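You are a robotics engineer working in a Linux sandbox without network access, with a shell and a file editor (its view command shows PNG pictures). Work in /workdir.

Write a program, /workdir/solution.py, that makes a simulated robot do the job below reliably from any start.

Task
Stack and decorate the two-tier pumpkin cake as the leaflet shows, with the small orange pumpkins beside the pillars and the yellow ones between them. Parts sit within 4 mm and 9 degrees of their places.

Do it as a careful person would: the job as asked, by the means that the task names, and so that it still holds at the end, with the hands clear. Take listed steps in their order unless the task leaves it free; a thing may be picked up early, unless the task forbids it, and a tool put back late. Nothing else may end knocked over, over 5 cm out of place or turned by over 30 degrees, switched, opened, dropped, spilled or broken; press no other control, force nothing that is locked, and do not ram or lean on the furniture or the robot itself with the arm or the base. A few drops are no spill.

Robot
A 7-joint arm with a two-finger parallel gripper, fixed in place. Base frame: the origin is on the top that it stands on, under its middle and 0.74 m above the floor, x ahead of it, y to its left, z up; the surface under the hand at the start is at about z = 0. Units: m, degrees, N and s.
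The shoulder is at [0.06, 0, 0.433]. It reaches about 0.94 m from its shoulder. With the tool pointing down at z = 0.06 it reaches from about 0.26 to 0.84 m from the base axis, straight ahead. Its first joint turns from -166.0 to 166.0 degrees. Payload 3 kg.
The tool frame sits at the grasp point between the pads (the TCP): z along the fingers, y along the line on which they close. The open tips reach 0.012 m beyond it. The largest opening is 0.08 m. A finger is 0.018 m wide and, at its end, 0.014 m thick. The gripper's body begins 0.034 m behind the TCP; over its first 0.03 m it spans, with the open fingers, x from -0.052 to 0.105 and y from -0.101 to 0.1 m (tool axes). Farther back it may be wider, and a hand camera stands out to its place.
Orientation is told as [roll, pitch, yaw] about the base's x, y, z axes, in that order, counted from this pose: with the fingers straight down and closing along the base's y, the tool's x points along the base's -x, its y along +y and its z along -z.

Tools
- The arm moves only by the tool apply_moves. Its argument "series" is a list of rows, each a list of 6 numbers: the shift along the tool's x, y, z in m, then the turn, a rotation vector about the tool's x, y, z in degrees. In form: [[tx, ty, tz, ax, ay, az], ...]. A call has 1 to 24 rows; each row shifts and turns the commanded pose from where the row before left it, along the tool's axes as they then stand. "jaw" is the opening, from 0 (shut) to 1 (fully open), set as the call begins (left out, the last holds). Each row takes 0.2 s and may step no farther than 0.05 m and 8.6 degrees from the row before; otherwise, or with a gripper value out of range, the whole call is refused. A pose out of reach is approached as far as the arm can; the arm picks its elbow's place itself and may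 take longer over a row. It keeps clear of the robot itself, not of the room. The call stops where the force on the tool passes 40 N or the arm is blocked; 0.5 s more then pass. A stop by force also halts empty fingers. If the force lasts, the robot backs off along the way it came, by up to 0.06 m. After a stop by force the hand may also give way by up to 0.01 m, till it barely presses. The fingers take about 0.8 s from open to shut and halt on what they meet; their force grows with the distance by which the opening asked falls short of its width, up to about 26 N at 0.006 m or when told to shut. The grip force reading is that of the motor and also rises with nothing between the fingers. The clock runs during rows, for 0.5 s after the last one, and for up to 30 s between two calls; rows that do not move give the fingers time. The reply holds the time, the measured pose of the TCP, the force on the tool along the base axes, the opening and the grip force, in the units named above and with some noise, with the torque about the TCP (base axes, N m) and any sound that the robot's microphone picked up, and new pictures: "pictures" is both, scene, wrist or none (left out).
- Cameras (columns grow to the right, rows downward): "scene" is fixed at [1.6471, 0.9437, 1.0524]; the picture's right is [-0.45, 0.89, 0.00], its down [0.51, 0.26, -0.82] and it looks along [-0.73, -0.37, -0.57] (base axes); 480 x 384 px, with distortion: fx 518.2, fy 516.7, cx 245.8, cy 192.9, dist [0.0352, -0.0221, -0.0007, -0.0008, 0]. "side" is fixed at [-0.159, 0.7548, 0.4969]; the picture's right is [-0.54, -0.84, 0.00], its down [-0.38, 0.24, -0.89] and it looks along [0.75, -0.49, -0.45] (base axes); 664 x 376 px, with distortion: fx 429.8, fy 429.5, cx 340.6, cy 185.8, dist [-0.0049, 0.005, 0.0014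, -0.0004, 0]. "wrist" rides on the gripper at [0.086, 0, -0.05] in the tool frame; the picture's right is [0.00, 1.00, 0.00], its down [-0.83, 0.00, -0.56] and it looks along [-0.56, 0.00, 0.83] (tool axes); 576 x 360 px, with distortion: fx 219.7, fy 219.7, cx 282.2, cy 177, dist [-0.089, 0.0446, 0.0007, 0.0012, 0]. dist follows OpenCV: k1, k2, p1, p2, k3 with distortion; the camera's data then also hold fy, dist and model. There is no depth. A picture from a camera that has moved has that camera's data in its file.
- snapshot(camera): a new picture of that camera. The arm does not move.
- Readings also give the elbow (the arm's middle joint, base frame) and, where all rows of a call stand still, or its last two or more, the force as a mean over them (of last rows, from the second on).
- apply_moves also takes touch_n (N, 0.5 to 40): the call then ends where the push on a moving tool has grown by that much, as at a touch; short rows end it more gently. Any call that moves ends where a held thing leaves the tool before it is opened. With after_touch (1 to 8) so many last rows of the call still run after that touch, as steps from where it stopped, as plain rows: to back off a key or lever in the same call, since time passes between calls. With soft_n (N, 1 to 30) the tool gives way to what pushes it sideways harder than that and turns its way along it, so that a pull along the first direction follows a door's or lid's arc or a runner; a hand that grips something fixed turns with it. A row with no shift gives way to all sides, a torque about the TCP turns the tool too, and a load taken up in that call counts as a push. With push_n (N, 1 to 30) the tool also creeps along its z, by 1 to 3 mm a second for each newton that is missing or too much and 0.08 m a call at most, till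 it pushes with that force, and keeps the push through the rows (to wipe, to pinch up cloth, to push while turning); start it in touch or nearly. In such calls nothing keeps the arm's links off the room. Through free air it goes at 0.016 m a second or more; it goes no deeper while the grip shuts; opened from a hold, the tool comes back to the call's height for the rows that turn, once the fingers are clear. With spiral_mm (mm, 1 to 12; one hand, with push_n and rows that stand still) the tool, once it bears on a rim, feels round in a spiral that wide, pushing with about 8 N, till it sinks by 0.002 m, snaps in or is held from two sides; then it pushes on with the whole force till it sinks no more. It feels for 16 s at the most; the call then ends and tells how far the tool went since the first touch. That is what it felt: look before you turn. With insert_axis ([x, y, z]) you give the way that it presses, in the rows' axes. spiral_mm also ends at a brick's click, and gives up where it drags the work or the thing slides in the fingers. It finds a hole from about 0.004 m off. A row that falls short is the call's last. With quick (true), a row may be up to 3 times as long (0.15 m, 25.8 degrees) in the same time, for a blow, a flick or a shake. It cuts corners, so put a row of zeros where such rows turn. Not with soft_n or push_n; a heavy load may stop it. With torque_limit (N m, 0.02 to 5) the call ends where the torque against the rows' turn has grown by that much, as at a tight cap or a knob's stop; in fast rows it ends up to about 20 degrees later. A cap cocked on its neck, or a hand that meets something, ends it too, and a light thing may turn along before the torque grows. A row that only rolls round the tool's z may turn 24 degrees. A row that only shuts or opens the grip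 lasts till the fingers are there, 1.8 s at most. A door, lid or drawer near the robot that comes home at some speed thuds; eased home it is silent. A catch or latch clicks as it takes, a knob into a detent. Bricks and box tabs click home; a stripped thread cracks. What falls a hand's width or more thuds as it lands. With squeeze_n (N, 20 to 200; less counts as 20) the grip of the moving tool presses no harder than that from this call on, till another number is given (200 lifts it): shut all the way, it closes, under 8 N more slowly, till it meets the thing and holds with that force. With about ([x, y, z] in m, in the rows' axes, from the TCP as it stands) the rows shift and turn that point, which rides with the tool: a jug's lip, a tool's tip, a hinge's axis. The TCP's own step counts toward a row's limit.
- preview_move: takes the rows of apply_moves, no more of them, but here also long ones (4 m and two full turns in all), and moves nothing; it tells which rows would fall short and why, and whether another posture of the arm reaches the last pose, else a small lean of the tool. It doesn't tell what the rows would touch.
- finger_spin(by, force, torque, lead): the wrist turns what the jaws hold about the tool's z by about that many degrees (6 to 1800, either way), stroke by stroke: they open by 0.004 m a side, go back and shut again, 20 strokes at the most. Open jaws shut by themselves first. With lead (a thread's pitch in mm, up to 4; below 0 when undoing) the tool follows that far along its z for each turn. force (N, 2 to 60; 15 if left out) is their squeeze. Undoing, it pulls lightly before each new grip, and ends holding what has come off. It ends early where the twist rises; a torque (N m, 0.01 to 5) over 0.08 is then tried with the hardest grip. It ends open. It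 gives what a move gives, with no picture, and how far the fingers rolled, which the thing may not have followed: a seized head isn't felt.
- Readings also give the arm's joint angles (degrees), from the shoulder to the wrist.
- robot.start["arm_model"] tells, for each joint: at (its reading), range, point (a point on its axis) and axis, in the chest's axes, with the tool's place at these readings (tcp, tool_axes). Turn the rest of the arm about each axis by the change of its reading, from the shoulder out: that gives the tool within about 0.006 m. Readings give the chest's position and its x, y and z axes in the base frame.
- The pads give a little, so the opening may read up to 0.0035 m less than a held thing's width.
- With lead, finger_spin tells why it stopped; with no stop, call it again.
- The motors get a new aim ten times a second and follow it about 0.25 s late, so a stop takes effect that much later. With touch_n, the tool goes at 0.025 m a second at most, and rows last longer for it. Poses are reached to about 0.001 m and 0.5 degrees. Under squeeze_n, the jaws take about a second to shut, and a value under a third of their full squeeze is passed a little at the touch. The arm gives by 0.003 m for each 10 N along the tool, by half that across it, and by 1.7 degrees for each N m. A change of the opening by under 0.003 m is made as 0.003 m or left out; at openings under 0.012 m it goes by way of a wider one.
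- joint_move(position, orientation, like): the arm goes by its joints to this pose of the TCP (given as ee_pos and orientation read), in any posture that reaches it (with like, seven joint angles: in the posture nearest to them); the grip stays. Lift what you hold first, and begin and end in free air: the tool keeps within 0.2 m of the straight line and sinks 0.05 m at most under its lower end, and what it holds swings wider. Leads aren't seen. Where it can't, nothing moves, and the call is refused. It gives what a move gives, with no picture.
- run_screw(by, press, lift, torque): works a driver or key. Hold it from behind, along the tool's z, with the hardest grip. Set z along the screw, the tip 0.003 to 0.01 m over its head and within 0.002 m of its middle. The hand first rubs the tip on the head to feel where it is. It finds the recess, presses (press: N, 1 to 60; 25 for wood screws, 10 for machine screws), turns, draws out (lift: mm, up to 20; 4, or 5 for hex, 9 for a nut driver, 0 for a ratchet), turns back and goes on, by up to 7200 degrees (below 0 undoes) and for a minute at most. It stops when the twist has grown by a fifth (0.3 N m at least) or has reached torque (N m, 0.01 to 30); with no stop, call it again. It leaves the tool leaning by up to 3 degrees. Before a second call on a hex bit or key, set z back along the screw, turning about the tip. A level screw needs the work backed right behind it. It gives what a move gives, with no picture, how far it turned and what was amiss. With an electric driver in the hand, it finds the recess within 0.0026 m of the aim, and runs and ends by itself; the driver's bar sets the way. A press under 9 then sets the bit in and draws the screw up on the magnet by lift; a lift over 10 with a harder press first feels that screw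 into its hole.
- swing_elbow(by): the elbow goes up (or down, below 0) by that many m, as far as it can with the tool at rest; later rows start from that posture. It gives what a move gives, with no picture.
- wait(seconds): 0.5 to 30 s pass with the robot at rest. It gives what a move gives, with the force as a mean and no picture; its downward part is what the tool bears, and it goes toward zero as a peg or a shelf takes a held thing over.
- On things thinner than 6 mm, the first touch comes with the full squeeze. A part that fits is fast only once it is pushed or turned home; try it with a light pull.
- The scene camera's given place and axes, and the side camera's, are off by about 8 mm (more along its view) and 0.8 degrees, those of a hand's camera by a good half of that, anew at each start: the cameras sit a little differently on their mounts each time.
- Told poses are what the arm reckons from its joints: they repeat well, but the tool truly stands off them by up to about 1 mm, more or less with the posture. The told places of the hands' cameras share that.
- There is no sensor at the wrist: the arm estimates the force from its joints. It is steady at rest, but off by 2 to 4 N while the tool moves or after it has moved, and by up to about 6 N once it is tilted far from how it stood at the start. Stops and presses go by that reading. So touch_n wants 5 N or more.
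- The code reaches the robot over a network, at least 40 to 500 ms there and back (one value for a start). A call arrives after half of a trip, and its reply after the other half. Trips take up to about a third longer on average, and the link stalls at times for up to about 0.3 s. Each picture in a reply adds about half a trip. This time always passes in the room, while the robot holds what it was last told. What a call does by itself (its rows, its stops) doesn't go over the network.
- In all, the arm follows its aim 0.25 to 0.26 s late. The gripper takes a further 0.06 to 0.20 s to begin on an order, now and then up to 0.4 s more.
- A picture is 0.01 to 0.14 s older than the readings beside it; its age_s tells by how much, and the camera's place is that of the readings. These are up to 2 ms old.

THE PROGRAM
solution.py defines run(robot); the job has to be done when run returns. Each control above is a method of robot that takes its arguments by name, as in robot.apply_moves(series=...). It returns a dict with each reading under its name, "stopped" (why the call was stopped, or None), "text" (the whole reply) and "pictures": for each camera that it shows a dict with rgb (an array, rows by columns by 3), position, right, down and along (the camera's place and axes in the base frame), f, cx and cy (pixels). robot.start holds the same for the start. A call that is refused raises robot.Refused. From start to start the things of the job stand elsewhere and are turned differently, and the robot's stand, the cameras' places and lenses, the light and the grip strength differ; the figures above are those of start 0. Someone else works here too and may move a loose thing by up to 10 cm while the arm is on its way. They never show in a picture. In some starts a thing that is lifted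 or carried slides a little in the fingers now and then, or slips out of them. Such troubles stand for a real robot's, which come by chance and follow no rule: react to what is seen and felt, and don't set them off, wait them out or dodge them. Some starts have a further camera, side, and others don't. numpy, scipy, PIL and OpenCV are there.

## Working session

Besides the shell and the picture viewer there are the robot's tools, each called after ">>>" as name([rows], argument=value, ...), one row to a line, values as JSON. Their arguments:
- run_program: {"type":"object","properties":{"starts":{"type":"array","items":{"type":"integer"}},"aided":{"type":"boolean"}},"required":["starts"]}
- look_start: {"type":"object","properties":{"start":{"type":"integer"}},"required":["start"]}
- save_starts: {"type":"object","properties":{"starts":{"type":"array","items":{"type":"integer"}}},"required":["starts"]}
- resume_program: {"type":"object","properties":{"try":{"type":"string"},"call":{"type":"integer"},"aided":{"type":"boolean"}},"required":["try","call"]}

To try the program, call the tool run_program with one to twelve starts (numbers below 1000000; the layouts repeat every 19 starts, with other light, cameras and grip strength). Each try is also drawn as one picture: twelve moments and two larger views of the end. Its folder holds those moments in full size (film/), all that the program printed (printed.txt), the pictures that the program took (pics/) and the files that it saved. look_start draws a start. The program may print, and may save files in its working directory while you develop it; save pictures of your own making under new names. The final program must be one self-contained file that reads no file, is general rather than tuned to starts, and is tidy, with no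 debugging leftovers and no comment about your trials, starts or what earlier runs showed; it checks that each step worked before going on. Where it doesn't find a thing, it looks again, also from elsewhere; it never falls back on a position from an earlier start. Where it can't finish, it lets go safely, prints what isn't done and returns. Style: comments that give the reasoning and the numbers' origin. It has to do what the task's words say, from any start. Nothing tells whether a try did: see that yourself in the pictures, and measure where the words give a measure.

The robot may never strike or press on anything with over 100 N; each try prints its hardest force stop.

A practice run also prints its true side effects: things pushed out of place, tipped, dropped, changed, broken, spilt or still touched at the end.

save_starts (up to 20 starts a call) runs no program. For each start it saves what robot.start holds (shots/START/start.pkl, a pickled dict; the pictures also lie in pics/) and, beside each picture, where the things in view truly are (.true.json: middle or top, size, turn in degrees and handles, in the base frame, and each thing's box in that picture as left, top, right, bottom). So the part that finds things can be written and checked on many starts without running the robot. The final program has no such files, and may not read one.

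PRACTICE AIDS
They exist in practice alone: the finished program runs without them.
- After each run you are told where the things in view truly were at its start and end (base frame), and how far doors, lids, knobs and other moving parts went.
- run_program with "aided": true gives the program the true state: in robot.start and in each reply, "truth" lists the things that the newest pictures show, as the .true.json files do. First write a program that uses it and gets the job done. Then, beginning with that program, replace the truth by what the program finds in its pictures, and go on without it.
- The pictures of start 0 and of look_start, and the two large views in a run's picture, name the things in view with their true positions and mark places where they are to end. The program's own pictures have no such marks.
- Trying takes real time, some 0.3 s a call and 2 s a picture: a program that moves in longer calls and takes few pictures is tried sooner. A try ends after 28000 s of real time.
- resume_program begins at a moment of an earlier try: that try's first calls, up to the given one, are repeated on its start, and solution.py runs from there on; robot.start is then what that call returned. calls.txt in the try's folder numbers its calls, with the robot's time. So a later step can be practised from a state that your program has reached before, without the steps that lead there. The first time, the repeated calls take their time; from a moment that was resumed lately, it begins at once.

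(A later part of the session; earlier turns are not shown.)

```bash
cd /workdir; cat src/p1_arm.py src/p0_kit.py
```

```text
"""Stacks and decorates the two-tier pumpkin cake, in the leaflet's order.

Lengths are in m, angles in degrees, forces in N; places are in the base frame, table at z = 0.
Sizes of the kit and of the hand are fixed; every place is found anew in the pictures.
"""
import itertools
from collections import namedtuple

import cv2
import numpy as np
from scipy.ndimage import gaussian_filter1d, map_coordinates
from scipy.optimize import least_squares
from scipy.spatial.transform import Rotation

UP = np.array([0.0, 0.0, 1.0])
FINGERS_DOWN = np.diag([-1.0, 1.0, -1.0])   # the tool's axes at orientation [0, 0, 0]
FULL_OPENING = 0.08


class Trouble(Exception):
    """A step did not work; the caller looks again and retries, or gives up."""


# ---------------------------------------------------------------------------------- geometry

def heading(azimuth):
    return np.array([np.cos(np.radians(azimuth)), np.sin(np.radians(azimuth)), 0.0])


def azimuth_of(v):
    return np.degrees(np.arctan2(v[1], v[0]))


def wrap(angle, period=360.0):
    return (angle + period / 2) % period - period / 2


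def at_height(point, z):
    return np.array([point[0], point[1], z])


def apart(a, b):
    """Distance seen from above."""
    return np.hypot(a[0] - b[0], a[1] - b[1])


def unit(v):
    return v / np.linalg.norm(v, axis=-1, keepdims=True)


def turned(axis, angle):
    return Rotation.from_euler(axis, angle, degrees=True).as_matrix()


def leaning(yaw, lean):
    """Tool axes with level jaws and the fingers tipped by `lean` from straight down toward `yaw`."""
    return turned('z', yaw) @ turned('y', -lean) @ FINGERS_DOWN


def sideways(azimuth, pitch):
    """Tool axes with one finger above the other, coming from `azimuth`, `pitch` below level."""
    out, s, c = heading(azimuth), np.sin(np.radians(pitch)), np.cos(np.radians(pitch))
    y, z = c * UP - s * out, -c * out - s * UP
    return np.stack([np.cross(y, z), y, z], axis=1)


# --------------------------------------------------------------------------------------- arm

class Kinematics:
    """The arm as robot.start describes it; used to pick postures and to check their paths."""

    def __init__(self, start):
        model, axes = start['arm_model'], np.array(start['chest axes']).T
        origin = np.array(start['chest position'])
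        self.q0 = np.array(model['at'])
        self.low, self.high = np.array(model['range']).T
        self.points = np.array(model['point']) @ axes.T + origin
        self.axes = unit(np.array(model['axis']) @ axes.T)
        self.tcp = axes @ model['tcp'] + origin
        self.tool = Rotation.from_matrix(axes @ np.array(model['tool_axes']).T).as_matrix()

    def forward(self, q):
        """The tool's place and axes, and each joint's point and axis."""
        turns = Rotation.from_rotvec(self.axes * np.radians(q - self.q0)[:, None]).as_matrix()
        R, shift = np.eye(3), np.zeros(3)
        points, axes = np.empty((7, 3)), np.empty((7, 3))
        for i in range(7):
            points[i], axes[i] = R @ self.points[i] + shift, R @ self.axes[i]
            R = R @ turns[i]
            shift = points[i] - R @ self.points[i]
        return R @ self.tcp + shift, R @ self.tool, points, axes

    def inverse(self, p, R, seed):
        """Damped least squares; the spare joint keeps the elbow up and the joints off their ends."""
        q = np.array(seed, float)
        for i in range(60):
            place, tool, points, axes = self.forward(q)
            error = np.r_[p - place, 0.3 * Rotation.from_matrix(R @ tool.T).as_rotvec()]
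            if i > 14 and np.linalg.norm(error) < 2e-4:
                return q
            jacobian = np.vstack([np.cross(axes, place - points).T, 0.3 * axes.T])
            inverse = jacobian.T @ np.linalg.inv(jacobian @ jacobian.T + 1e-4 * np.eye(6))
            wish = 0.5 * (np.exp((self.low - q) / 8) - np.exp((q - self.high) / 8))
            wish[2] -= 0.8 * np.radians(q[2])
            change = inverse @ error + (i < 14) * (wish - inverse @ (jacobian @ wish))
            change *= min(1.0, 0.3 / (np.abs(change).max() + 1e-9))
            q = np.clip(q + np.degrees(change), self.low + 1, self.high - 1)
        return None

    def seeds(self, p, R):
        """First guesses: the arm turned toward the point, the wrist straight or bent either way."""
        toward = azimuth_of(p - self.points[0])
        if abs(R[2, 1]) > 0.7:
            left = np.sign(wrap(azimuth_of(R[:, 2]) - toward))
            return [np.array([toward - 10 * left, 50, 0, 100, 90 * left, 60, -90 + 35 * left])]
        roll = (toward - azimuth_of(R[:, 1]) + 90 + 225) % 360 - 225
        return [np.array([toward, 20, 0, 125, 0, 45, roll])]

    def margin(self, q):
        return min((q - self.low).min(), (self.high - q).min())


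class Arm:
    """The robot's calls, with poses in the base frame."""

    def __init__(self, robot):
        self.robot, self.reply = robot, robot.start
        self.aim = self.p, self.R       # the commanded pose, from which the rows count
        self.trim = np.zeros(3)         # what has to be added to an aim for the tool to get there

    p = property(lambda self: np.array(self.reply['ee_pos']))
    R = property(lambda self: turned('xyz', self.reply['orientation']) @ FINGERS_DOWN)
    q = property(lambda self: np.array(self.reply['joint angles']))
    force = property(lambda self: np.array(self.reply['contact_force']))
    width = property(lambda self: self.reply['grip_width'])
    squeeze = property(lambda self: self.reply['grip_force'])

    def _rows(self, p, R, step, turn):
        p0, R0 = self.aim
        spin = Rotation.from_matrix(R0.T @ R).as_rotvec()
        count = max(1, int(np.ceil(max(np.linalg.norm(p - p0) / step,
                                       np.degrees(np.linalg.norm(spin)) / turn))))
        frames = [R0 @ Rotation.from_rotvec(spin * i / count).as_matrix() for i in range(count)]
        return [np.r_[frame.T @ (p - p0) / count, np.degrees(spin) / count].tolist() for frame in frames]

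    def move(self, p, R, step=0.02, turn=6.0, rest=0, **options):
        """Goes straight to the pose, `step` per 0.2 s; returns why it was stopped, or None."""
        rows = self._rows(p + self.trim, R, step, turn) + [[0.0] * 6] * rest
        for first in range(0, len(rows), 24):
            self.reply = self.robot.apply_moves(series=rows[first:first + 24], **options)
            if self.reply['stopped']:
                self.aim, self.trim = (self.p, self.R), np.zeros(3)
                return self.reply['stopped']
        self.aim = p + self.trim, R
        return None

    def align(self, p, R, point=np.zeros(3)):
        """Goes to the pose and takes out what `point` (tool axes) is still off by, if over 0.4 mm."""
        stopped = self.move(p, R, step=0.006)
        for _ in range(2):
            error = p + R @ point - (self.p + self.R @ point)
            if stopped or np.linalg.norm(error) < 0.0004:
                break
            self.trim = self.trim + np.clip(error, -0.005, 0.005)
            stopped = self.move(p, R)
        return stopped

    def swing(self, p, R, q):
        """Goes by the joints to the pose, in the posture nearest to q."""
        angles = Rotation.from_matrix(R @ FINGERS_DOWN).as_euler('xyz', degrees=True)
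        self.reply = self.robot.joint_move(position=p.tolist(), orientation=angles.tolist(), like=q.tolist())
        self.aim = (self.p, self.R) if self.reply['stopped'] else (p, R)
        self.trim = np.zeros(3)
        return self.reply['stopped']

    def stay(self, rows=1, **options):
        self.reply = self.robot.apply_moves(series=[[0.0] * 6] * rows, **options)
        if self.reply['stopped']:
            self.aim, self.trim = (self.p, self.R), np.zeros(3)

    def jaws(self, opening, **options):
        self.stay(3, jaw=float(np.clip(opening / FULL_OPENING, 0, 1)), **options)

    def wait(self, seconds):
        self.reply = self.robot.wait(seconds=seconds)

    def picture(self):
        """A still row first: a picture is up to 0.14 s older than the pose that comes with it."""
        self.stay(pictures='wrist')
        return self.reply['pictures']['wrist']


# ----------------------------------------------------------------------------------- the kit

BOARD_TOP = 0.012
CAKE_TOP, CAKE_RADIUS = 0.078, 0.103                  # the large tier, with its piped edge
PILLAR_RING, PUMPKIN_RING = 0.045, 0.081              # the circles that its holes lie on
PILLAR_HOLE, PICK_HOLE, PILLAR_MOUTH, STICK_HOLE = 0.0082, 0.0029, 0.005, 0.0045    # radii
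PILLAR_TOP = 0.127
PEDESTAL_TOP, PEDESTAL_RADIUS = 0.052, 0.03
PLATE_RADIUS, PLATE_THICKNESS, PEG_LENGTH = 0.068, 0.004, 0.012
TIER_RADIUS, TIER_HEIGHT = 0.047, 0.054               # the small tier, from the plate's underside
TIER_TOP = PILLAR_TOP + TIER_HEIGHT
SPONGE_HEIGHTS = (0.013, 0.024, 0.026, 0.028, 0.030, 0.042, 0.044)
CREAM_EDGES = ((0.016, 1), (0.0214, -1), (0.0333, 1), (0.0387, -1))     # height; +1: the cream is above
TIER_BOARD = ((-0.115, -0.1), (0.185, 0.1))           # corners, from the pedestal, x toward the pillars
LEAFLET_SIZE, LEAFLET_LEAN, LEAFLET_TOP = np.array([0.42, 0.308]), 30.5, 0.27    # the tallest thing

# A part that stands upright in a holder and goes upright into a hole. foot, top, holder (its rim)
# and grip (the TCP) are heights while it is in the holder; `sunk` is how deep it goes into its hole.
# The grip is as high as still holds well, so that the finger tips stay off the icing. Leans: pillars
# stand at the edge of the reach, so the fingers point outward; for pumpkins the hand leans away
# from the pillars and the camera looks down on the hole; the stick stands close under the robot's
# plate and is taken almost from the side, with the pads' front half (`short`).
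Kind = namedtuple('Kind', 'name radius foot top holder grip short sunk opening leans')
PILLAR = Kind('pillar', 0.008, 0.012, 0.127, 0.027, 0.118, 0.0, 0.066, 0.036, (15, 25, 35))
ORANGE = Kind('orange pumpkin', 0.0125, 0.014, 0.058, 0.034, 0.0505, 0.0, 0.020, 0.040, (-15, -22))
YELLOW = ORANGE._replace(name='yellow pumpkin')
LARGE = Kind('large pumpkin', 0.022, 0.014, 0.068, 0.034, 0.056, 0.0, 0.020, 0.060, (-15, -25, -35))
STICK = Kind('cinnamon stick', 0.004, 0.012, 0.052, 0.027, 0.0435, 0.004, 0.014, 0.020, (-40, -48, -55, -62))

# A hole in the large tier: the part that it takes, its circle and its azimuth from a pillar's hole.
Place = namedtuple('Place', 'kind ring angle')
PLACES = [Place(kind, ring, angle + offset)
          for kind, ring, offset in ((PILLAR, PILLAR_RING, 0), (ORANGE, PUMPKIN_RING, 0), (YELLOW, PUMPKIN_RING, 60))
          for angle in (0, 120, 240)]
TOPPINGS = [Place(LARGE, 0, 0), Place(STICK, 0, 0)]     # on the small tier, one in the other

Pose = namedtuple('Pose', 'middle yaw')


def seated_top(kind, height):
    """The height of a part's top when it stands in a hole whose rim is at `height`."""
    return height - kind.sunk + kind.top - kind.foot


class Disc(Pose):
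    """The large tier; yaw is the azimuth of a pillar's hole."""

    def hole(self, place):
        return at_height(self.middle + place.ring * heading(self.yaw + place.angle), CAKE_TOP)
```

```bash
cd /workdir; cat src/p2_plan.py
```

```text
# ---------------------------------------------------------------------------- keeping clear

def shell(low, high, radius=0.0, pitch=0.012):
    """Balls (x, y, z, radius) over the faces of a box."""
    ticks = [np.linspace(a, b, int(np.ceil((b - a) / pitch)) + 1) for a, b in zip(low, high)]
    grid = np.stack(np.meshgrid(*ticks), axis=-1).reshape(-1, 3)
    grid = grid[(np.isclose(grid, low) | np.isclose(grid, high)).any(axis=1)]
    return np.c_[grid, np.full(len(grid), radius)]


# The hand in the tool's axes, from the robot's data and its pictures.
HAND = np.vstack([
    shell([-0.012, -0.092, -0.094], [0.012, 0.092, -0.046], 0.010, 0.016),      # body, front
    shell([-0.020, -0.092, -0.094], [0.020, 0.092, -0.070], 0.011, 0.020),      # body, back
    shell([-0.048, -0.016, -0.075], [-0.030, 0.016, -0.039], 0.004, 0.018),     # box opposite the camera
    shell([0.030, -0.004, -0.076], [0.074, 0.004, -0.054], 0.005),              # camera's bracket
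    shell([0.076, -0.013, -0.078], [0.104, 0.013, -0.042], 0.004, 0.014),       # camera
    [[0, 0, z, 0.047] for z in (-0.125, -0.15, -0.18, -0.21, -0.245)],          # flange and wrist
    [[-0.035, -0.035, -0.127, 0.026], [-0.05, -0.05, -0.125, 0.026]],           # the wrist's bump
    [[0, y, -0.112, 0.012] for y in (0.05, 0.07, 0.09)]])                       # cable
FINGER = np.vstack([shell([-0.008, 0.001, -0.006], [0.008, 0.013, 0.011], 0.001, 0.006),
                    shell([-0.0085, 0.009, -0.018], [0.0085, 0.017, -0.012], 0.002, 0.009),
                    shell([-0.0085, 0.012, -0.034], [0.0085, 0.024, -0.025], 0.002, 0.009)])

# The black plate that carries the robot overhangs the table; its post stands at the back left.
STAND = (np.array([-0.022, 0.0475, 0.0845]), np.eye(3), np.array([0.168, 0.1675, 0.0155]))
STAND_POST = (-0.15, 0.17, 0.04, 0.0, 1.0)


def hand_balls(opening):
    finger = FINGER + [0, opening / 2, 0, 0]
    return np.vstack([HAND, finger, finger * [1, -1, 1, 1]])


def posed(balls, p, R):
    return np.c_[balls[:, :3] @ R.T + p, balls[:, 3]]


def forearm_balls(points, axes):
    """The wrist joints, the plate along the forearm's side and the forearm."""
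    wrist, along, side = points[4], axes[4], axes[5]
    balls = [(0, 0, 0.055), (0, 0.04, 0.056), (0, 0.078, 0.055), (0.05, 0.09, 0.04), (0.1, 0.08, 0.04),
             (0.15, 0.06, 0.045), (0.19, 0.02, 0.06), (0.24, 0, 0.06), (0.3, 0, 0.06)]
    return np.array([[*(wrist - back * along + out * side), r] for back, out, r in balls]
                    + [[*(wrist + 0.045 * unit(points[6] - wrist)), 0.055]])


class Obstacles:
    """Upright drums (x, y, radius, bottom, top) and boxes (middle, axes, half sizes) over a floor."""

    def __init__(self, drums=(), boxes=(), floor=0.0):
        self.drums = np.array([STAND_POST, *drums], float)
        self.boxes, self.floor = [STAND, *boxes], floor

    def gap(self, balls):
        x, y, z, r = balls.T[:, :, None]
        cx, cy, radius, bottom, top = self.drums.T
        side, above = np.hypot(x - cx, y - cy) - radius, np.maximum(z - top, bottom - z)
        gaps = [(np.hypot(side.clip(0), above.clip(0)) + np.maximum(side, above).clip(None, 0) - r).min(),
                (z - r).min() - self.floor]
        for middle, axes, half in self.boxes:
            out = np.abs((balls[:, :3] - middle) @ axes) - half
            gaps.append((np.linalg.norm(out.clip(0), axis=1) + out.max(axis=1).clip(None, 0) - r[:, 0]).min())
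        return min(gaps)


# One way of doing something: the tool's poses on it and the balls that ride with the tool at each.
Way = namedtuple('Way', 'cost poses balls note q', defaults=(None, None))


class Planner:
    """Chooses among ways by their room to spare, and finds joint paths between them."""

    AMPLE = 0.012       # more room than this is no better: places are known to a few mm

    def __init__(self, arm):
        self.arm, self.kin = arm, Kinematics(arm.robot.start)

    def sound(self, q):
        """The room behind the robot is unseen, so the elbow stays over the base or ahead of it."""
        return q is not None and self.kin.margin(q) > 4 and q[1] > -10 and abs(q[2]) < 35

    def posture(self, p, R, seed=None):
        for start in self.kin.seeds(p, R) if seed is None else [seed]:
            q = self.kin.inverse(p, R, start)
            if self.sound(q):
                return q
        return None

    def arm_gap(self, q, obstacles):
        return obstacles.gap(forearm_balls(*self.kin.forward(q)[2:]))

    def best(self, ways, obstacles, least=0.001):
        """The cheapest way in reach, with its first posture; None if there is none."""
        ranked = []
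        for way in ways:
            gap = self.AMPLE
            for (p, R), balls in zip(way.poses, way.balls):
                gap = min(gap, obstacles.gap(posed(balls, p, R)))
                if gap < least:
                    break
            else:
                ranked.append(way._replace(cost=way.cost + 2 * (1 - gap / self.AMPLE) ** 2))
        best = None
        for way in sorted(ranked, key=lambda w: w.cost):
            if best and way.cost >= best.cost:
                break
            postures = []
            for p, R in way.poses:
                q = self.posture(p, R, postures[-1] if postures else None)
                if q is None or self.arm_gap(q, obstacles) < least + 0.003:
                    break
                postures.append(q)
            else:
                cramped = max(0.0, 1 - min(map(self.kin.margin, postures)) / 20)
                room = min(self.arm_gap(q, obstacles) for q in postures)
                cost = (way.cost + 0.5 * cramped ** 2 + 2 * max(0.0, 1 - room / (2 * self.AMPLE)) ** 2
                        + np.abs(postures[0] - self.arm.q).max() / 1500 + abs(postures[0][2]) / 150
                        + max(0.0, 20 - min(abs(q[5]) for q in postures)) / 100)
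                if not best or cost < best.cost:
                    best = way._replace(cost=cost, q=postures[0])
        return best

    def gap_at(self, q, balls, obstacles):
        p, R, points, axes = self.kin.forward(q)
        return obstacles.gap(np.vstack([posed(balls, p, R), forearm_balls(points, axes)]))

    def leg_is_free(self, qa, qb, balls, obstacles):
        """Joints move evenly; 20 mm of room is asked for, or nearly as much as the ends have."""
        need = min(0.02, min(self.gap_at(q, balls, obstacles) for q in (qa, qb)) - 0.002)
        steps = np.linspace(qa, qb, int(np.abs(qb - qa).max() / 3) + 6)
        return all(self.gap_at(q, balls, obstacles) >= need for q in steps[1:-1])

    def route(self, p, R, q, balls, obstacles):
        """Stops on the way to a pose: direct if free, else over ever higher points above both ends."""
        arm = self.arm

        def raised(place, tool, posture, z):
            if z < place[2] + 0.01:
                return []
            for out in (0.0, 0.05, 0.1, -0.05):
                via = at_height(place + out * heading(azimuth_of(place)), z)
                lifted = self.posture(via, tool, posture)
                if lifted is not None and self.gap_at(lifted, balls, obstacles) > 0.015:
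                    return [(via, tool, lifted)]
            return []

        top = max(arm.p[2], p[2])
        for z in (0.0, top, top + 0.04, top + 0.08, top + 0.13, top + 0.19):
            stops = raised(arm.p, arm.R, arm.q, z) + raised(p, R, q, z) + [(p, R, q)]
            postures = [arm.q] + [stop[2] for stop in stops]
            if all(self.leg_is_free(a, b, balls, obstacles) for a, b in zip(postures, postures[1:])):
                return stops
        raise Trouble('no free path for the arm')

    def swing(self, p, R, q, splits=2):
        """A joint move that the robot refuses as too wide is made in halves."""
        try:
            return self.arm.swing(p, R, q)
        except self.arm.robot.Refused as refusal:
            if not splits:
                raise Trouble(f'the arm refused a move ({refusal})')
        half = (self.arm.q + q) / 2
        return self.swing(*self.kin.forward(half)[:2], half, splits - 1) or self.swing(p, R, q, splits - 1)

    def travel(self, way, obstacles, balls=None):
        """Goes to the way's first pose; returns why it was stopped, or None."""
        balls = way.balls[0] if balls is None else balls
        for p, R, q in self.route(*way.poses[0], way.q, balls, obstacles):
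            stopped = self.swing(p, R, q)
            if stopped:
                return stopped
        return None
```

```bash
cd /workdir; cat src/p4_job.py
```

```text
# ------------------------------------------------------------------- ways of doing each thing

CAMERA = np.array([0.087, 0.0, -0.05])                                      # in the tool's axes
CAMERA_AXES = np.array([[0, 1, 0], [-0.83, 0, -0.56], [-0.56, 0, 0.83]]).T  # right, down, along
GAZE = 23       # from the fingers to the middle of the picture's part above them

Grip = namedtuple('Grip', 'kind tip axis')  # a held part's lower end and its axis, in the tool's axes


def part_balls(grip):
    kind = grip.kind
    if kind in (PILLAR, STICK):
        stations = [(h, kind.radius) for h in np.linspace(kind.radius, kind.top - kind.foot - kind.radius, 12)]
    else:
        stations = [(0.002, 0.002), (0.01, 0.002), ((kind.holder + kind.top) / 2 - kind.foot, kind.radius)]
    return np.array([[*(grip.tip + h * grip.axis), r] for h, r in stations])


def finger_balls(opening):
    """Each finger with its mount, a little enlarged: what has to be left out of a picture."""
    finger = np.vstack([FINGER, [[x, y, -0.046, 0.003] for x in (-0.009, 0.009) for y in (0.014, 0.03)]])
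    finger = finger + [0, opening / 2, 0, 0.0015]
    return [finger, finger * [1, -1, 1, 1]]


def sight_balls(target):
    """Points on the line from the camera to `target` (tool axes), which must not be hidden."""
    way = CAMERA - target
    lengths = np.arange(0.02, np.linalg.norm(way), 0.01)
    return np.c_[target + lengths[:, None] * unit(way), np.zeros(len(lengths))]


def way_out(R):
    """Straight up; backward along the fingers where they lie nearly level under something."""
    return UP if R[2, 2] < -0.8 else -R[:, 2]


class Table:
    """Where the things are, as last seen."""

    def __init__(self):
        self.cake = self.leaflet = None
        self.board = None       # the tier board: its pedestal, and the azimuth of the pillars' end
        self.tier = None        # the small tier's middle while it stands on the pedestal
        self.patches = []       # the two blue boards, as points
        self.waiting = []       # (kind, place) of the parts in their holders
        self.holders = []       # (kind, place) of the emptied holders
        self.filled = set()     # the PLACES that are done
        self.stacked = []       # (radius, top) of the small tier and of what stands on it

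    def hole(self, place):
        if place.ring:
            return self.cake.hole(place)
        return at_height(self.cake.middle, self.stacked[(LARGE, STICK).index(place.kind)][1])

    def drums(self):
        """The cake so far."""
        drums = [(*self.cake.middle[:2], CAKE_RADIUS, 0, CAKE_TOP)]
        drums += [(*self.hole(p)[:2], p.kind.radius, 0, seated_top(p.kind, CAKE_TOP)) for p in self.filled if p.ring]
        if self.stacked:
            drums.append((*self.cake.middle[:2], PLATE_RADIUS, 0, PILLAR_TOP + PLATE_THICKNESS))
        return drums + [(*self.cake.middle[:2], radius, 0, top) for radius, top in self.stacked]

    def obstacles(self, skip=None, sink=None, floor=BOARD_TOP):
        """`skip`: a spot whose things are left out. `sink`: the height of a top that a part goes into."""
        drums = [(*p[:2], kind.radius, 0, kind.top) for kind, p in self.waiting]
        drums += [(*p[:2], 0.012 if kind is PILLAR else 0.009, 0, kind.holder) for kind, p in self.holders]
        if self.board:
            drums.append((*self.board.middle[:2], PEDESTAL_RADIUS, 0, PEDESTAL_TOP))
        if self.tier is not None:
            drums += [(*self.tier[:2], PLATE_RADIUS, 0, PEDESTAL_TOP + PLATE_THICKNESS),
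                      (*self.tier[:2], TIER_RADIUS, 0, PEDESTAL_TOP + TIER_HEIGHT)]
        drums = [d for d in drums if skip is None or apart(d, skip) > 0.02]
        if self.cake:
            drums += [(*d[:4], d[4] - 0.03 * (d[4] == sink)) for d in self.drums()]
        if not self.leaflet:
            return Obstacles(drums, floor=LEAFLET_TOP)
        axes, half = turned('z', self.leaflet.yaw) @ turned('y', LEAFLET_LEAN), np.array([0.03, *LEAFLET_SIZE / 2])
        return Obstacles(drums, [(self.leaflet.middle + axes @ (half * [1, 0, 1]), axes, half)], floor)


def view_ways(points, distance, slants, balls, earlier=(), toward=None):
    """Poses that show the points above the fingers, looking at one of the `slants` from straight down."""
    for (rank, slant), yaw in itertools.product(enumerate(slants), range(0, 360, 15)):
        R = leaning(yaw, slant - GAZE)
        camera = points.mean(axis=0) - distance * leaning(yaw, slant)[:, 2]
        right, down, ahead = ((points - camera) @ R @ CAMERA_AXES).T
        outside = (np.abs(right) > 1.15 * ahead) | (down < -0.75 * ahead) | (down > 0.27 * ahead)
        again = sum(np.linalg.norm(camera - c) < 0.3 * distance for c in earlier)
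        astray = 0.0 if toward is None else abs(wrap(yaw - toward)) / 60
        yield Way(3 * outside.mean() + 0.1 * rank + again + astray, [(camera - R @ CAMERA, R)], [balls])


def pick_ways(kind, spot):
    """Look from 6 cm back, slide in along the fingers, lift clear of the holder, and leave."""
    spread, shut = hand_balls(kind.opening), hand_balls(2 * kind.radius)
    for (rank, lean), yaw in itertools.product(enumerate(kind.leans), range(0, 360, 15 if kind is not STICK else 6)):
        R = leaning(yaw, lean)
        fingers = R[:, 2]
        grasp = at_height(spot, kind.grip) - kind.short * fingers
        grip = Grip(kind, R.T @ (at_height(spot, kind.foot) - grasp), R.T @ UP)
        lifted = grasp + (kind.holder - kind.foot + 0.002) * UP
        sight = sight_balls(R.T @ (at_height(spot, kind.top) - grasp) + [0, 0, 0.06])
        poses = [grasp - 0.06 * fingers, grasp - 0.025 * fingers, grasp, lifted, lifted + 0.05 * way_out(R)]
        balls = [np.vstack([spread, sight]), spread, spread, shut, np.vstack([shut, part_balls(grip)])]
        yield Way(0.1 * rank, [(p, R) for p in poses], balls, grip)


def set_ways(grip, hole):
    """Look from a little way out, come over the hole, sink the part, open; the part's axis is upright."""
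    kind = grip.kind
    lean = np.degrees(np.arctan2(-grip.axis[0], -grip.axis[2]))
    holding, spread = np.vstack([hand_balls(2 * kind.radius), part_balls(grip)]), hand_balls(kind.opening - 0.004)
    for yaw in range(0, 360, 10):
        R = leaning(yaw, lean)
        over = hole - R @ grip.tip
        look = over + 0.008 * UP + (0.03 * UP if lean > 0 else -0.05 * R[:, 2])    # the part mustn't hide the hole
        poses = [look, over + 0.008 * UP, over - kind.sunk * UP]
        balls = [np.vstack([holding, sight_balls(R.T @ (hole - look))]), holding, spread]
        yield Way(0.0, [(p, R) for p in poses], balls)


# The small tier is wider than the jaws open and its plate is too thin to carry it in a pinch, so it
# is taken as a sandwich: one finger under the plate, the other on the icing. The hand is 0.2 m tall
# this way round and can only get under the plate pitched by 29 degrees; the lower finger then tips
# the tier on its pedestal. Each stage is (distance of the lower pad's heel from the pedestal's axis,
# its height, the hand's pitch). The tip stops 3 mm short of the pedestal, and the last stage is such
# that the tier lies parallel to the fingers when the upper pad arrives, else that pad levers it out.
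HEEL = np.array([0.0, -FULL_OPENING / 2, -0.005])
SCOOP = [(0.097, 0.066, 36), (0.077, 0.0505, 34), (0.065, 0.0495, 31), (0.056, 0.0495, 29),
         (0.050, 0.0515, 27.5), (0.0495, 0.058, 22), (0.047, 0.060, 19.5)]
LIFT = [(0.008, 17), (0.03, 14), (0.13, 14)]    # (rise, pitch) with the tier in the grip
# The upper pad only gets wholly onto the icing if the tier overhangs toward the hand. Its pegs
# stand 11 mm off the pedestal, so this much is free.
OVERHANG = 0.008
SANDWICH = 0.045       # the opening at which the cake pushes back with about 6 N; 7 N would dent it

# The tier in that grip, in the tool's axes: the middle of its underside and its axis, and the
# hand's azimuth from a peg.
HeldTier = namedtuple('HeldTier', 'middle axis offset')
WELL_HELD = HeldTier(np.array([0.0, -TIER_HEIGHT / 2, 0.041]), np.array([0.0, 1.0, 0.0]), 60.0)


def tier_balls(held):
    """The plate's rim, the circle of the pegs' tips and the cake."""
    forward = unit(np.cross([1, 0, 0], held.axis))
    rim = circle(1, 0, 24) @ [np.cross(held.axis, forward), forward, held.axis]
    return np.vstack([np.c_[held.middle + radius * rim + rise * held.axis, np.full(len(rim), ball)]
                      for radius, rise, ball in ((0.064, 0.002, 0.004), (0.042, -0.006, 0.006), (0.03, 0.034, 0.018))])


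def heel_pose(middle, azimuth, reach, height, pitch):
    """The pose of the open hand whose lower pad's heel is `reach` from the axis through `middle`."""
    R = sideways(azimuth, pitch)
    return at_height(middle + reach * heading(azimuth), height) - R @ HEEL, R


def scoop_poses(middle, azimuth):
    """From above, under the plate, and up again."""
    poses = [heel_pose(middle, azimuth, *stage) for stage in SCOOP]
    lifted = [(poses[-1][0] + rise * UP, sideways(azimuth, pitch)) for rise, pitch in LIFT]
    return [(poses[0][0] + 0.1 * UP, poses[0][1])] + poses + lifted


PUSH_OPENING = 0.016


def push_ways(middle, goal):
    """Two finger tips, a little apart so that it doesn't turn, slide the tier by its upper edge.

    The hand leans over the tier, as its far side is out of the upright hand's reach.
    """
    ahead = unit(at_height(goal - middle, 0))
    for (rank, lean), flip in itertools.product(enumerate((12, 20, 28)), (0, 1)):
        R = leaning(azimuth_of(ahead) + 180 * flip, (2 * flip - 1) * lean)
        flank = 0.0083 * np.sign(R[2, 0]) * R[:, 0]     # half a finger's width, less what the gap swallows
        end = at_height(goal - TIER_RADIUS * ahead, PEDESTAL_TOP + TIER_HEIGHT) + flank
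        behind = end - (apart(goal, middle) + 0.009) * ahead
        poses = [behind + 0.05 * UP, behind, end, end - 0.008 * ahead, behind + 0.05 * UP]
        yield Way(0.2 * rank, [(p, R) for p in poses], [HAND] * len(poses))


# The tier comes down tilted, far peg first, as the hand has to pitch by this much to pass the pumpkins.
SEATING_PITCH = 19.5
# (rise, shift toward the hand) of that peg's root over its pillar's mouth; it comes down on its own slant.
LOWER = [(0.06, 0.0), (0.016, -0.004), (0.009, -0.003), (0.003, -0.001)]
# Opened, the lower finger lets the near pegs down into their pillars. Its heel follows the plate's
# arc, so as not to drag it: (shift outward, height, pitch). Then it leaves between plate and pumpkin.
SINK = [(0.001, 0.143, 23.5), (0.0015, 0.136, 27.5), (0.002, 0.129, 30.5), (0.003, 0.1235, 33)]
LEAVE = [(0.06, 0.1235, 27), (0.085, 0.1245, 22), (0.12, 0.137, 22), (0.15, 0.2, 22)]


def stack_poses(held, cake, pillar):
    """`pillar`: the azimuth of the one that takes the far peg."""
    far = wrap(held.offset - 180, 120) + 180
    toward = np.array([np.sin(np.radians(far)), 0, -np.cos(np.radians(far))])
    peg = held.middle + PILLAR_RING * unit(toward - (toward @ held.axis) * held.axis)
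    R, out = sideways(pillar + far, SEATING_PITCH), heading(pillar + far)
    seated = at_height(cake.middle + PILLAR_RING * heading(pillar), PILLAR_TOP) - R @ peg
    poses = [(seated + rise * UP + shift * out, R) for rise, shift in LOWER]
    heel = poses[-1][0] + R @ HEEL
    axis = heel - (heel - cake.middle) @ out * out
    return (poses + [heel_pose(heel, pillar + far, *stage) for stage in SINK]
            + [heel_pose(axis, pillar + far, *stage) for stage in LEAVE])


def carry_poses(first, last, height):
    """Stops between two poses, close enough for joint moves to keep the tier level."""
    start = azimuth_of(-first[1][:, 2])
    turn = wrap(azimuth_of(-last[1][:, 2]) - start)
    return [(at_height(first[0] + share * (last[0] - first[0]), height), sideways(start + share * turn, LIFT[-1][1]))
            for share in np.linspace(0, 1, int(abs(turn) / 25) + 3)]


Journey = namedtuple('Journey', 'azimuth offset pillar height')


def tier_ways(board, cake):
    """The whole journey at once, as the wrist must not flip on it.

    The pegs can't be seen; they lie 60 and 180 degrees from the board's long axis. Midway between
    two of them the tier tips straight; from nearer to one it tends to roll off sideways.
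    """
    spread, holding = hand_balls(FULL_OPENING), np.vstack([hand_balls(SANDWICH), tier_balls(WELL_HELD)])
    upper = HAND[HAND[:, 1] > -0.05]    # at the pillars, the lower end passes the cake alike from all sides
    for side, off in itertools.product((0, 120, 240), (0, -3, 3, -6, 6, -9, 9, -12, 12, -16, 16, -20, 20)):
        azimuth, held = board.yaw + side + off, WELL_HELD._replace(offset=60 + off)
        taking = scoop_poses(board.middle, azimuth)
        for pillar, height in itertools.product(cake.yaw + np.array([0, 120, 240]), (0.24, 0.3)):
            seating = stack_poses(held, cake, pillar)
            carry = carry_poses(taking[-1], seating[0], height)
            balls = ([spread] * (1 + len(SCOOP)) + [holding] * (len(LIFT) + len(carry) + 1)
                     + [upper] * (len(seating) - 1))
            yield Way(abs(off) / 5 + height, taking + carry + seating, balls, Journey(azimuth, held.offset, pillar, height))
```

```bash
cd /workdir; cat src/p5_run.py
```

```text
# ----------------------------------------------------------------------------------- the job

class Job:
    ATTEMPTS = 4        # at each step

    def __init__(self, robot):
        self.robot, self.arm, self.table = robot, Arm(robot), Table()
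        self.planner = Planner(self.arm)
        self.mount, self.calibrated = np.zeros(6), False
        self.held = None        # a Grip or a HeldTier
        self.origin = None      # how the held thing was taken: (poses, index of the grasp, opening)

    # ------------------------------------------------------------------------------ moving

    def load(self):
        if self.held is None:
            return []
        return [part_balls(self.held) if isinstance(self.held, Grip) else tier_balls(self.held)]

    def check_hold(self):
        """A hard part keeps the jaws apart (the pads give by up to 5 mm); the soft tier pushes back."""
        if isinstance(self.held, Grip):
            holding = -0.006 < self.arm.width - 2 * self.held.kind.radius < 0.003
        else:
            holding = self.held is None or self.arm.squeeze > 2
        if not holding:
            self.held = None
            raise Trouble('the thing is not in the fingers')

    def follow(self, motion):
        """A stop for a lost thing also comes when it has only slid; then the move goes on."""
        for _ in range(3):
            stopped = motion()
            self.check_hold()
            if not stopped:
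                return
            if 'left the tool' not in stopped:
                break
        raise Trouble(f'the arm was stopped ({stopped})')

    def go(self, p, R, **options):
        self.follow(lambda: self.arm.move(p, R, **options))

    def plan(self, ways, obstacles, what, least=0.001):
        way = self.planner.best(ways, obstacles, least)
        if way is None:
            raise Trouble(f'there is no free way to {what}')
        return way

    def travel(self, way):
        balls = np.vstack([hand_balls(self.arm.width), *self.load()])
        self.follow(lambda: self.planner.travel(way, self.table.obstacles(), balls))

    def back_off(self):
        """Out from between things after a step has failed; a hand that is high up is clear already."""
        arm = self.arm
        if self.table.obstacles().gap(posed(np.vstack([hand_balls(arm.width), *self.load()]), arm.p, arm.R)) < 0.01:
            arm.move(arm.p + 0.04 * (UP if self.held else way_out(arm.R)), arm.R, step=0.005)

    # ----------------------------------------------------------------------------- looking

    def view(self, hidden=()):
        picture, arm = self.arm.picture(), self.arm
        self.check_hold()
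        carried = finger_balls(arm.width) + self.load()
        return View(picture, self.mount, [posed(balls, arm.p, arm.R) for balls in carried] + list(hidden))

    def look_at(self, points, distance, slants, earlier=None, toward=None, hidden=()):
        """Goes where the points are in view, but not to an `earlier` place of the camera."""
        earlier = [] if earlier is None else earlier
        balls = np.vstack([hand_balls(self.arm.width), *self.load()])
        ways = view_ways(points, distance, slants, balls, earlier, toward)
        self.travel(self.plan(ways, self.table.obstacles(), 'look from', least=0.012))
        view = self.view(hidden)
        earlier.append(view.origin)
        return view

    def glance(self):
        """A first idea of the cake and the leaflet from the fixed camera, good to about 2 cm."""
        view = View(self.robot.start['pictures']['scene'])
        for middle, _, _ in search(view, CAKE_PATTERN, grid([0.3, 0], 0.75, 0.02), 0.02, least=0.7):
            self.table.cake, self.table.leaflet = Disc(middle, 0.0), find_leaflet(view, middle, least=0.55)

    def overview(self):
        """From high up: the cake roughly, the leaflet and the two boards; sweeps the table if need be."""
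        table, earlier = self.table, []
        sweep = [0.5 * heading(azimuth) for azimuth in (0, 35, -35, 70, -70)]
        middle = table.cake.middle if table.cake else sweep.pop(0)
        for _ in range(9):
            points = circle(0.25, 0.03)
            if table.leaflet:       # the boards lie left and right of the cake, as the leaflet faces it
                points = points * [0.8, 1.5, 1] @ turned('z', table.leaflet.yaw).T
            view = self.look_at(middle + points, 0.46, (5, 15, -10), earlier)
            found = search(view, CAKE_PATTERN, grid(middle, 0.3, 0.015), 0.015, least=0.6)
            if found:
                middle = found[0][0]
                table.leaflet = (find_leaflet(view, middle, table.leaflet) or find_leaflet(view, middle)
                                 or table.leaflet)
                table.patches = blue_patches(view, middle)
                if table.leaflet and len(table.patches) == 2:
                    table.cake = Disc(middle, table.cake.yaw if table.cake else 0.0)
                    return view
            elif sweep:
                middle = sweep.pop(0)
        raise Trouble('the cake, the leaflet and the two boards were not all found')

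    def calibrate(self):
        """The hand's camera is up to 1 cm off its told place; the cake's holes, seen from four sides, tell how."""
        table, views, cakes = self.table, [], []
        for turn, slant in ((-70, 28), (70, 28), (0, 38), (0, -10), (-35, 10), (35, 10)):
            view = self.look_at(table.cake.middle + circle(0.09, CAKE_TOP), 0.21, (slant,),
                                toward=azimuth_of(table.cake.middle) + turn)
            cake = find_cake(view, table.cake.middle, 0.04, table.filled)
            if cake:
                views, cakes = views + [view], cakes + [cake]
            if len(views) == 4:
                mount, cake, misfit = calibrate(views, cakes, table.filled)
                if misfit < 1.2:
                    self.mount, self.calibrated, table.cake = mount, True, cake
                    return
                break
        raise Trouble("the cake's holes were not seen in the same places from four sides")

    def locate_cake(self):
        """By its marks; once the small tier covers those, by the topmost hole."""
        table, earlier = self.table, []
        for _ in range(3):
            top = table.stacked[-1][1] if table.stacked else CAKE_TOP
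            view = self.look_at(table.cake.middle + circle(0.09, top), 0.23, (5, 18), earlier)
            if table.stacked:
                hole = find_hole(view, at_height(table.cake.middle, top), (PICK_HOLE, STICK_HOLE)[len(table.stacked) > 1], 0.025)
                cake = None if hole is None else table.cake._replace(middle=at_height(hole, 0))
            else:
                cake = find_cake(view, table.cake.middle, 0.12, table.filled)
            if cake:
                table.cake = cake
                return
        raise Trouble('the cake is not where it was')

    def missing(self):
        """The kinds of which fewer are known than the cake still needs."""
        needed = [place.kind for place in PLACES + TOPPINGS if place not in self.table.filled]
        known = [kind for kind, _ in self.table.waiting] + ([self.held.kind] if isinstance(self.held, Grip) else [])
        return [kind for kind in set(needed) if known.count(kind) < needed.count(kind)]

    def look_at_boards(self):
        """Finds the parts and the small tier; looks from other sides while something is missing."""
        table, earlier = self.table, []
        table.waiting, table.tier = [], None
        # What stands on the cake must not be taken for a part on a board behind it.
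        cake = [np.c_[np.vstack([circle(r, z) for z in (0, top)]) + [x, y, 0], np.zeros(24)]
                for x, y, r, _, top in table.drums()]
        for patch in table.patches * 4:
            points = np.vstack([patch[::3], patch[::7] + 0.09 * UP])
            view = self.look_at(points, 0.3, (15, 5, -15, 28), earlier, hidden=cake)
            poses = on_blue(view, grid(patch.mean(axis=0), 0.2, 0.003))
            for shape, count in ((PILLAR, 3), (LARGE, 1), (ORANGE, 6), (STICK, 1)):
                for kind, spot in find_parts(view, shape, poses, count):
                    if all(apart(spot, other) > 0.03 for _, other in table.waiting):
                        table.waiting.append((kind, spot))
            if table.tier is None and not table.stacked:
                table.tier = find_tier(view, patch.mean(axis=0), 0.15)
                if table.tier is not None:
                    table.board = find_board(view, table.tier) or table.board
            if not self.missing() and (table.stacked or table.tier is not None and table.board):
                return

    def survey(self):
        view = self.overview()
        if self.calibrated:
            self.locate_cake()
        else:
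            self.calibrate()
            view.remount(self.mount)
            self.table.leaflet = find_leaflet(view, self.table.cake.middle, self.table.leaflet) or self.table.leaflet
        self.look_at_boards()

    # ------------------------------------------------------------------- the upright parts

    def pick(self, kind):
        table, arm = self.table, self.arm
        options = [(self.planner.best(pick_ways(kind, spot), table.obstacles(skip=spot)), spot)
                   for other, spot in table.waiting if other is kind]
        if not any(way for way, _ in options):
            raise Trouble(f'no {kind.name} was found within reach')
        way, spot = min((option for option in options if option[0]), key=lambda option: option[0].cost)
        arm.jaws(kind.opening)
        self.travel(way)
        # Measured again from the very posture that takes it, so that the arm's own errors cancel.
        found = find_parts(self.view(), kind, grid(spot, 0.006, 0.003), 1)
        if not found or found[0][0] is not kind or apart(found[0][1], spot) > 0.006:
            raise Trouble(f'the {kind.name} is not where it was')
        poses = [(p + found[0][1] - spot, R) for p, R in way.poses]
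        self.go(*poses[1])
        self.go(*poses[2], step=0.008)
        arm.jaws(0.0, squeeze_n=20 if kind is STICK else 200)       # the full squeeze cracks cinnamon
        table.waiting = [entry for entry in table.waiting if entry[1] is not spot]
        table.holders.append((kind, spot))
        self.held, self.origin = way.note, (poses, 2, kind.opening)
        self.check_hold()
        self.go(*poses[3], step=0.006)
        self.go(*poses[4])

    def sight_hole(self, view, place):
        """The hole as this picture has it; one that doesn't show is inferred from the nearest marks."""
        table = self.table
        hole = table.hole(place)
        if not place.ring:
            return find_hole(view, hole, PICK_HOLE if place.kind is LARGE else STICK_HOLE, 0.005)
        marks = sight_marks(view, table.cake, table.filled)
        if place in marks or not marks:
            return marks.get(place)
        return hole + np.average([at_height(p - table.hole(other), 0) for other, p in marks.items()], axis=0,
                                 weights=[(apart(p, hole) + 0.02) ** -2 for p in marks.values()])

    def come_over(self, place):
        """Brings the held part to its hole; returns the hole and the tool's axes."""
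        table, confirmed = self.table, False
        for _ in range(3):
            expected = table.hole(place)
            way = self.plan(set_ways(self.held, expected), table.obstacles(sink=expected[2]), 'the hole')
            self.travel(way)
            hole = self.sight_hole(self.view(), place)
            if hole is not None or confirmed:
                return expected if hole is None else hole, way.poses[0][1]
            self.locate_cake()
            confirmed = apart(table.hole(place), expected) < 0.003
        raise Trouble('the hole was not found')

    def enters(self, over, R):
        """Sinks the tip 8 mm, feeling at rest after each step, as the force is unsteady on the move.

        A tip beside the hole meets about 1.5 N for each mm, so these steps end under the 7 N that dent.
        """
        arm = self.arm
        self.go(over + 0.002 * UP, R, step=0.004, rest=2)
        force, sag = arm.force[2], arm.p[2] - over[2] - 0.002
        for depth in (0.001, 0.0022, 0.0036, 0.0055, 0.008):
            self.go(over - depth * UP, R, rest=2)
            if arm.force[2] - force > 3.2 or arm.p[2] - (over[2] - depth) - sag > 0.0015:
                self.go(over + 0.005 * UP, R)
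                return False
        return True

    def set_in(self, place):
        table, arm, kind = self.table, self.arm, place.kind
        hole, R = self.come_over(place)
        aim = hole - R @ self.held.tip
        self.follow(lambda: arm.align(aim + 0.008 * UP, R, self.held.tip))
        # A hole catches a tip from 2 mm off; a ring of tries that far apart covers 4 mm.
        forward = azimuth_of(np.cross(R[:, 1], UP))
        tries = [aim] + [aim + 0.0025 * heading(forward + angle) for angle in (0, 180, 60, 240, 120, 300)]
        over = next((p for p in tries if self.enters(p, R)), None)
        if over is None:
            raise Trouble(f'the {kind.name} did not go into its hole')
        # The fit is loose, so the part settles by itself; the last 3.5 mm are spare for one that has slid.
        arm.move(over - (kind.sunk - 0.0035) * UP, R, step=0.005, touch_n=6)
        self.check_hold()
        if over[2] - arm.p[2] < kind.sunk - 0.009:
            self.go(over + 0.008 * UP, R, step=0.005)
            raise Trouble(f'the {kind.name} stuck in its hole')
        self.held = None
        arm.jaws(kind.opening - 0.004 * (kind is not STICK))
        table.filled.add(place)
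        if not place.ring:
            table.stacked.append((kind.radius, seated_top(kind, hole[2])))
        self.go(arm.aim[0] - 0.03 * R[:, 2], R, step=0.01)
        self.go(arm.aim[0] + 0.03 * UP, R)
        earlier = []
        if not (stands_in(self.view(), kind, hole) or any(
                stands_in(self.look_at(hole + circle(0.04, 0.02), 0.2, (30, 40), earlier), kind, hole) for _ in range(3))):
            table.filled.remove(place)
            del table.stacked[len(table.stacked) - (not place.ring):]
            raise Trouble(f'the {kind.name} does not stand in its hole')

    def add_part(self, place):
        if self.held is None:
            self.pick(place.kind)
        self.set_in(place)

    # ---------------------------------------------------------------------- the small tier

    def measure_tier(self):
        """The tier and its board in one picture, so that the one is known well against the other."""
        table, earlier = self.table, []
        for _ in range(3):
            points = table.board.middle + board_edges(0.01, 3)[0] @ turned('z', table.board.yaw).T
            view = self.look_at(points, 0.3, (10, 0, 25), earlier)
            tier, board = find_tier(view, table.board.middle, 0.03), find_board(view, table.board.middle)
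            if tier is not None and board:
                table.tier, table.board = tier, board
                return
        raise Trouble('the small tier is not on its pedestal')

    def overhang_tier(self, azimuth):
        table = self.table
        for _ in range(4):
            goal = table.board.middle + OVERHANG * heading(azimuth)
            if apart(table.tier, goal) < 0.002:
                return
            way = self.plan(push_ways(table.tier, goal), table.obstacles(), 'the small tier')
            self.arm.jaws(PUSH_OPENING)
            self.travel(way)
            self.follow(lambda: self.arm.align(*way.poses[1]))
            self.go(*way.poses[2], step=0.002)
            for pose in way.poses[3:]:
                self.go(*pose)
            self.arm.jaws(FULL_OPENING)
            self.measure_tier()
        raise Trouble('the small tier did not slide to the edge of its pedestal')

    def sight_held_tier(self):
        """Measures the tier in the grip; returns a view of what lies beyond it."""
        arm, picture = self.arm, self.arm.picture()
        self.check_hold()
        view = View(picture, self.mount, [posed(balls, arm.p, arm.R) for balls in finger_balls(arm.width)])
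        fit = fit_tier(view, arm.p + arm.R @ self.held.middle, arm.R @ self.held.axis, squashed=0.16)
        if fit is None:
            raise Trouble('the small tier sits badly in the grip')
        self.held = self.held._replace(middle=arm.R.T @ (fit[0] - arm.p), axis=arm.R.T @ fit[1])
        # Farther out than 47 mm the pad is on the cake's rounded edge, and it works its way out.
        if self.held.middle[2] > 0.047 or self.held.axis[1] < np.cos(np.radians(6)):
            raise Trouble('the small tier sits badly in the grip')
        return View(picture, self.mount, [posed(balls, arm.p, arm.R) for balls in finger_balls(arm.width) + self.load()])

    def scoop_tier(self):
        """Brings the lower finger under the plate; returns the journey and the poses of the pickup."""
        table, arm = self.table, self.arm
        arm.jaws(FULL_OPENING, squeeze_n=200)
        self.measure_tier()
        # The hand's model is generous at its lower end, which has to come within a hair of the table.
        obstacles = table.obstacles(skip=table.board.middle, floor=-0.01)
        way = self.plan(tier_ways(table.board, table.cake), obstacles, 'the small tier', least=0.0005)
        azimuth = way.note.azimuth
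        self.overhang_tier(azimuth)
        self.travel(way)
        self.follow(lambda: arm.align(*scoop_poses(table.board.middle, azimuth)[1]))
        fit = fit_tier(self.view(), at_height(table.tier, PEDESTAL_TOP), UP)
        if fit is None:
            raise Trouble('the small tier is not where it was')
        # Sideways the hand lines up with the tier; ahead it is the pedestal that limits it.
        overhang = (table.tier - table.board.middle) @ heading(azimuth)
        poses = scoop_poses(fit[0] - overhang * heading(azimuth), azimuth)
        for pose in poses[2:5]:
            self.go(*pose, step=0.004)
        for pose in poses[5:len(SCOOP)]:
            self.go(*pose, step=0.002, turn=1.0)
        return way.note, poses

    def close_on_tier(self, pose):
        """The jaws start to close slowly with the last step, and meet the cake once the arm is at rest."""
        self.go(*pose, jaw=SANDWICH / FULL_OPENING, squeeze_n=20)
        self.arm.wait(1.5)

    def take_tier(self):
        journey, poses = self.scoop_tier()
        self.close_on_tier(poses[len(SCOOP)])
        self.held, self.origin = WELL_HELD._replace(offset=journey.offset), (poses, len(SCOOP), FULL_OPENING)
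        self.table.tier = None
        for pose in poses[len(SCOOP) + 1:-1]:
            self.go(*pose, step=0.003, turn=1.5)
        self.sight_held_tier()
        self.go(*poses[-1], step=0.01)
        return journey

    def carry_tier(self, pose, height):
        for p, R in carry_poses((self.arm.p, self.arm.R), pose, height) + [pose]:
            q = self.planner.posture(p, R, self.arm.q)
            if q is None:
                raise Trouble('there is no free way for the small tier')
            self.follow(lambda: self.planner.swing(p, R, q))

    def seat_tier(self, journey):
        table, arm = self.table, self.arm
        self.carry_tier(stack_poses(self.held, table.cake, journey.pillar)[0], journey.height)
        # The tier and the pillars' mouths in one picture: the camera's errors are the same for both.
        mouths = sight_marks(self.sight_held_tier(), table.cake, table.filled)
        if len(mouths) < 2:
            raise Trouble('the pillars are not where they were')
        shift = at_height(np.mean([p - table.hole(place) for place, p in mouths.items()], axis=0), 0)
        cake = table.cake._replace(middle=table.cake.middle + shift)
        poses = stack_poses(self.held, cake, journey.pillar)
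        self.follow(lambda: arm.align(*poses[1]))
        for pose in poses[2:len(LOWER)]:
            self.go(*pose, step=0.002)
        self.held = None
        arm.jaws(FULL_OPENING)
        table.stacked.append((TIER_RADIUS, TIER_TOP))
        for pose in poses[len(LOWER):-2]:
            self.go(*pose, step=0.003, turn=1.5)
        self.go(*poses[-2], step=0.01)
        fit = fit_tier(self.view(), at_height(cake.middle, PILLAR_TOP), UP)
        self.go(*poses[-1])
        # A peg on a pillar's rim would hold that side 12 mm up, which tilts the tier by 10 degrees.
        if fit is None or np.linalg.norm(fit[0] - at_height(cake.middle, PILLAR_TOP)) > 0.004 or fit[1][2] < np.cos(np.radians(3)):
            raise Trouble('the small tier does not sit on its pillars')

    def stack_tier(self):
        self.locate_cake()
        self.seat_tier(self.take_tier())

    # ---------------------------------------------------------------------------- the whole

    def put_back(self):
        """Takes the held thing back along the way it was taken."""
        poses, grasp, opening = self.origin
        q = self.planner.posture(*poses[-1])
        self.travel(Way(0.0, poses[-1:], None, q=self.arm.q if q is None else q))
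        for pose in poses[-2:grasp:-1]:
            self.go(*pose, step=0.006, turn=1.5)
        self.arm.move(*poses[grasp], step=0.003, turn=1.5, touch_n=6)
        self.held = None
        self.arm.jaws(opening)
        for pose in poses[grasp - 1::-1]:
            self.go(*pose, step=0.005, turn=1.5)

    def attempt(self, step, *arguments):
        """After any trouble, everything is looked at anew: things may have been moved or have fallen."""
        for failures in range(self.ATTEMPTS):
            try:
                if failures:
                    self.back_off()
                    if isinstance(self.held, HeldTier) or self.held and failures == 2:
                        self.put_back()
                if failures or not self.table.patches:
                    self.survey()
                return step(*arguments)
            except Trouble as trouble:
                last = trouble
        raise last

    def give_up(self, trouble):
        try:
            self.back_off()
            if self.held:
                self.put_back()
        except Trouble as further:
            print(f'Could not put the held thing back: {further}.')
        left = [place.kind.name for place in PLACES + TOPPINGS if place not in self.table.filled]
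        print(f'Stopped: {trouble}. Not done:', ', '.join(left + ['small tier'] * (not self.table.stacked)))

    def run(self):
        self.glance()
        try:
            for place in PLACES:
                self.attempt(self.add_part, place)
            self.attempt(self.stack_tier)
            for place in TOPPINGS:
                self.attempt(self.add_part, place)
        except Trouble as trouble:
            self.give_up(trouble)


def run(robot):
    Job(robot).run()
```

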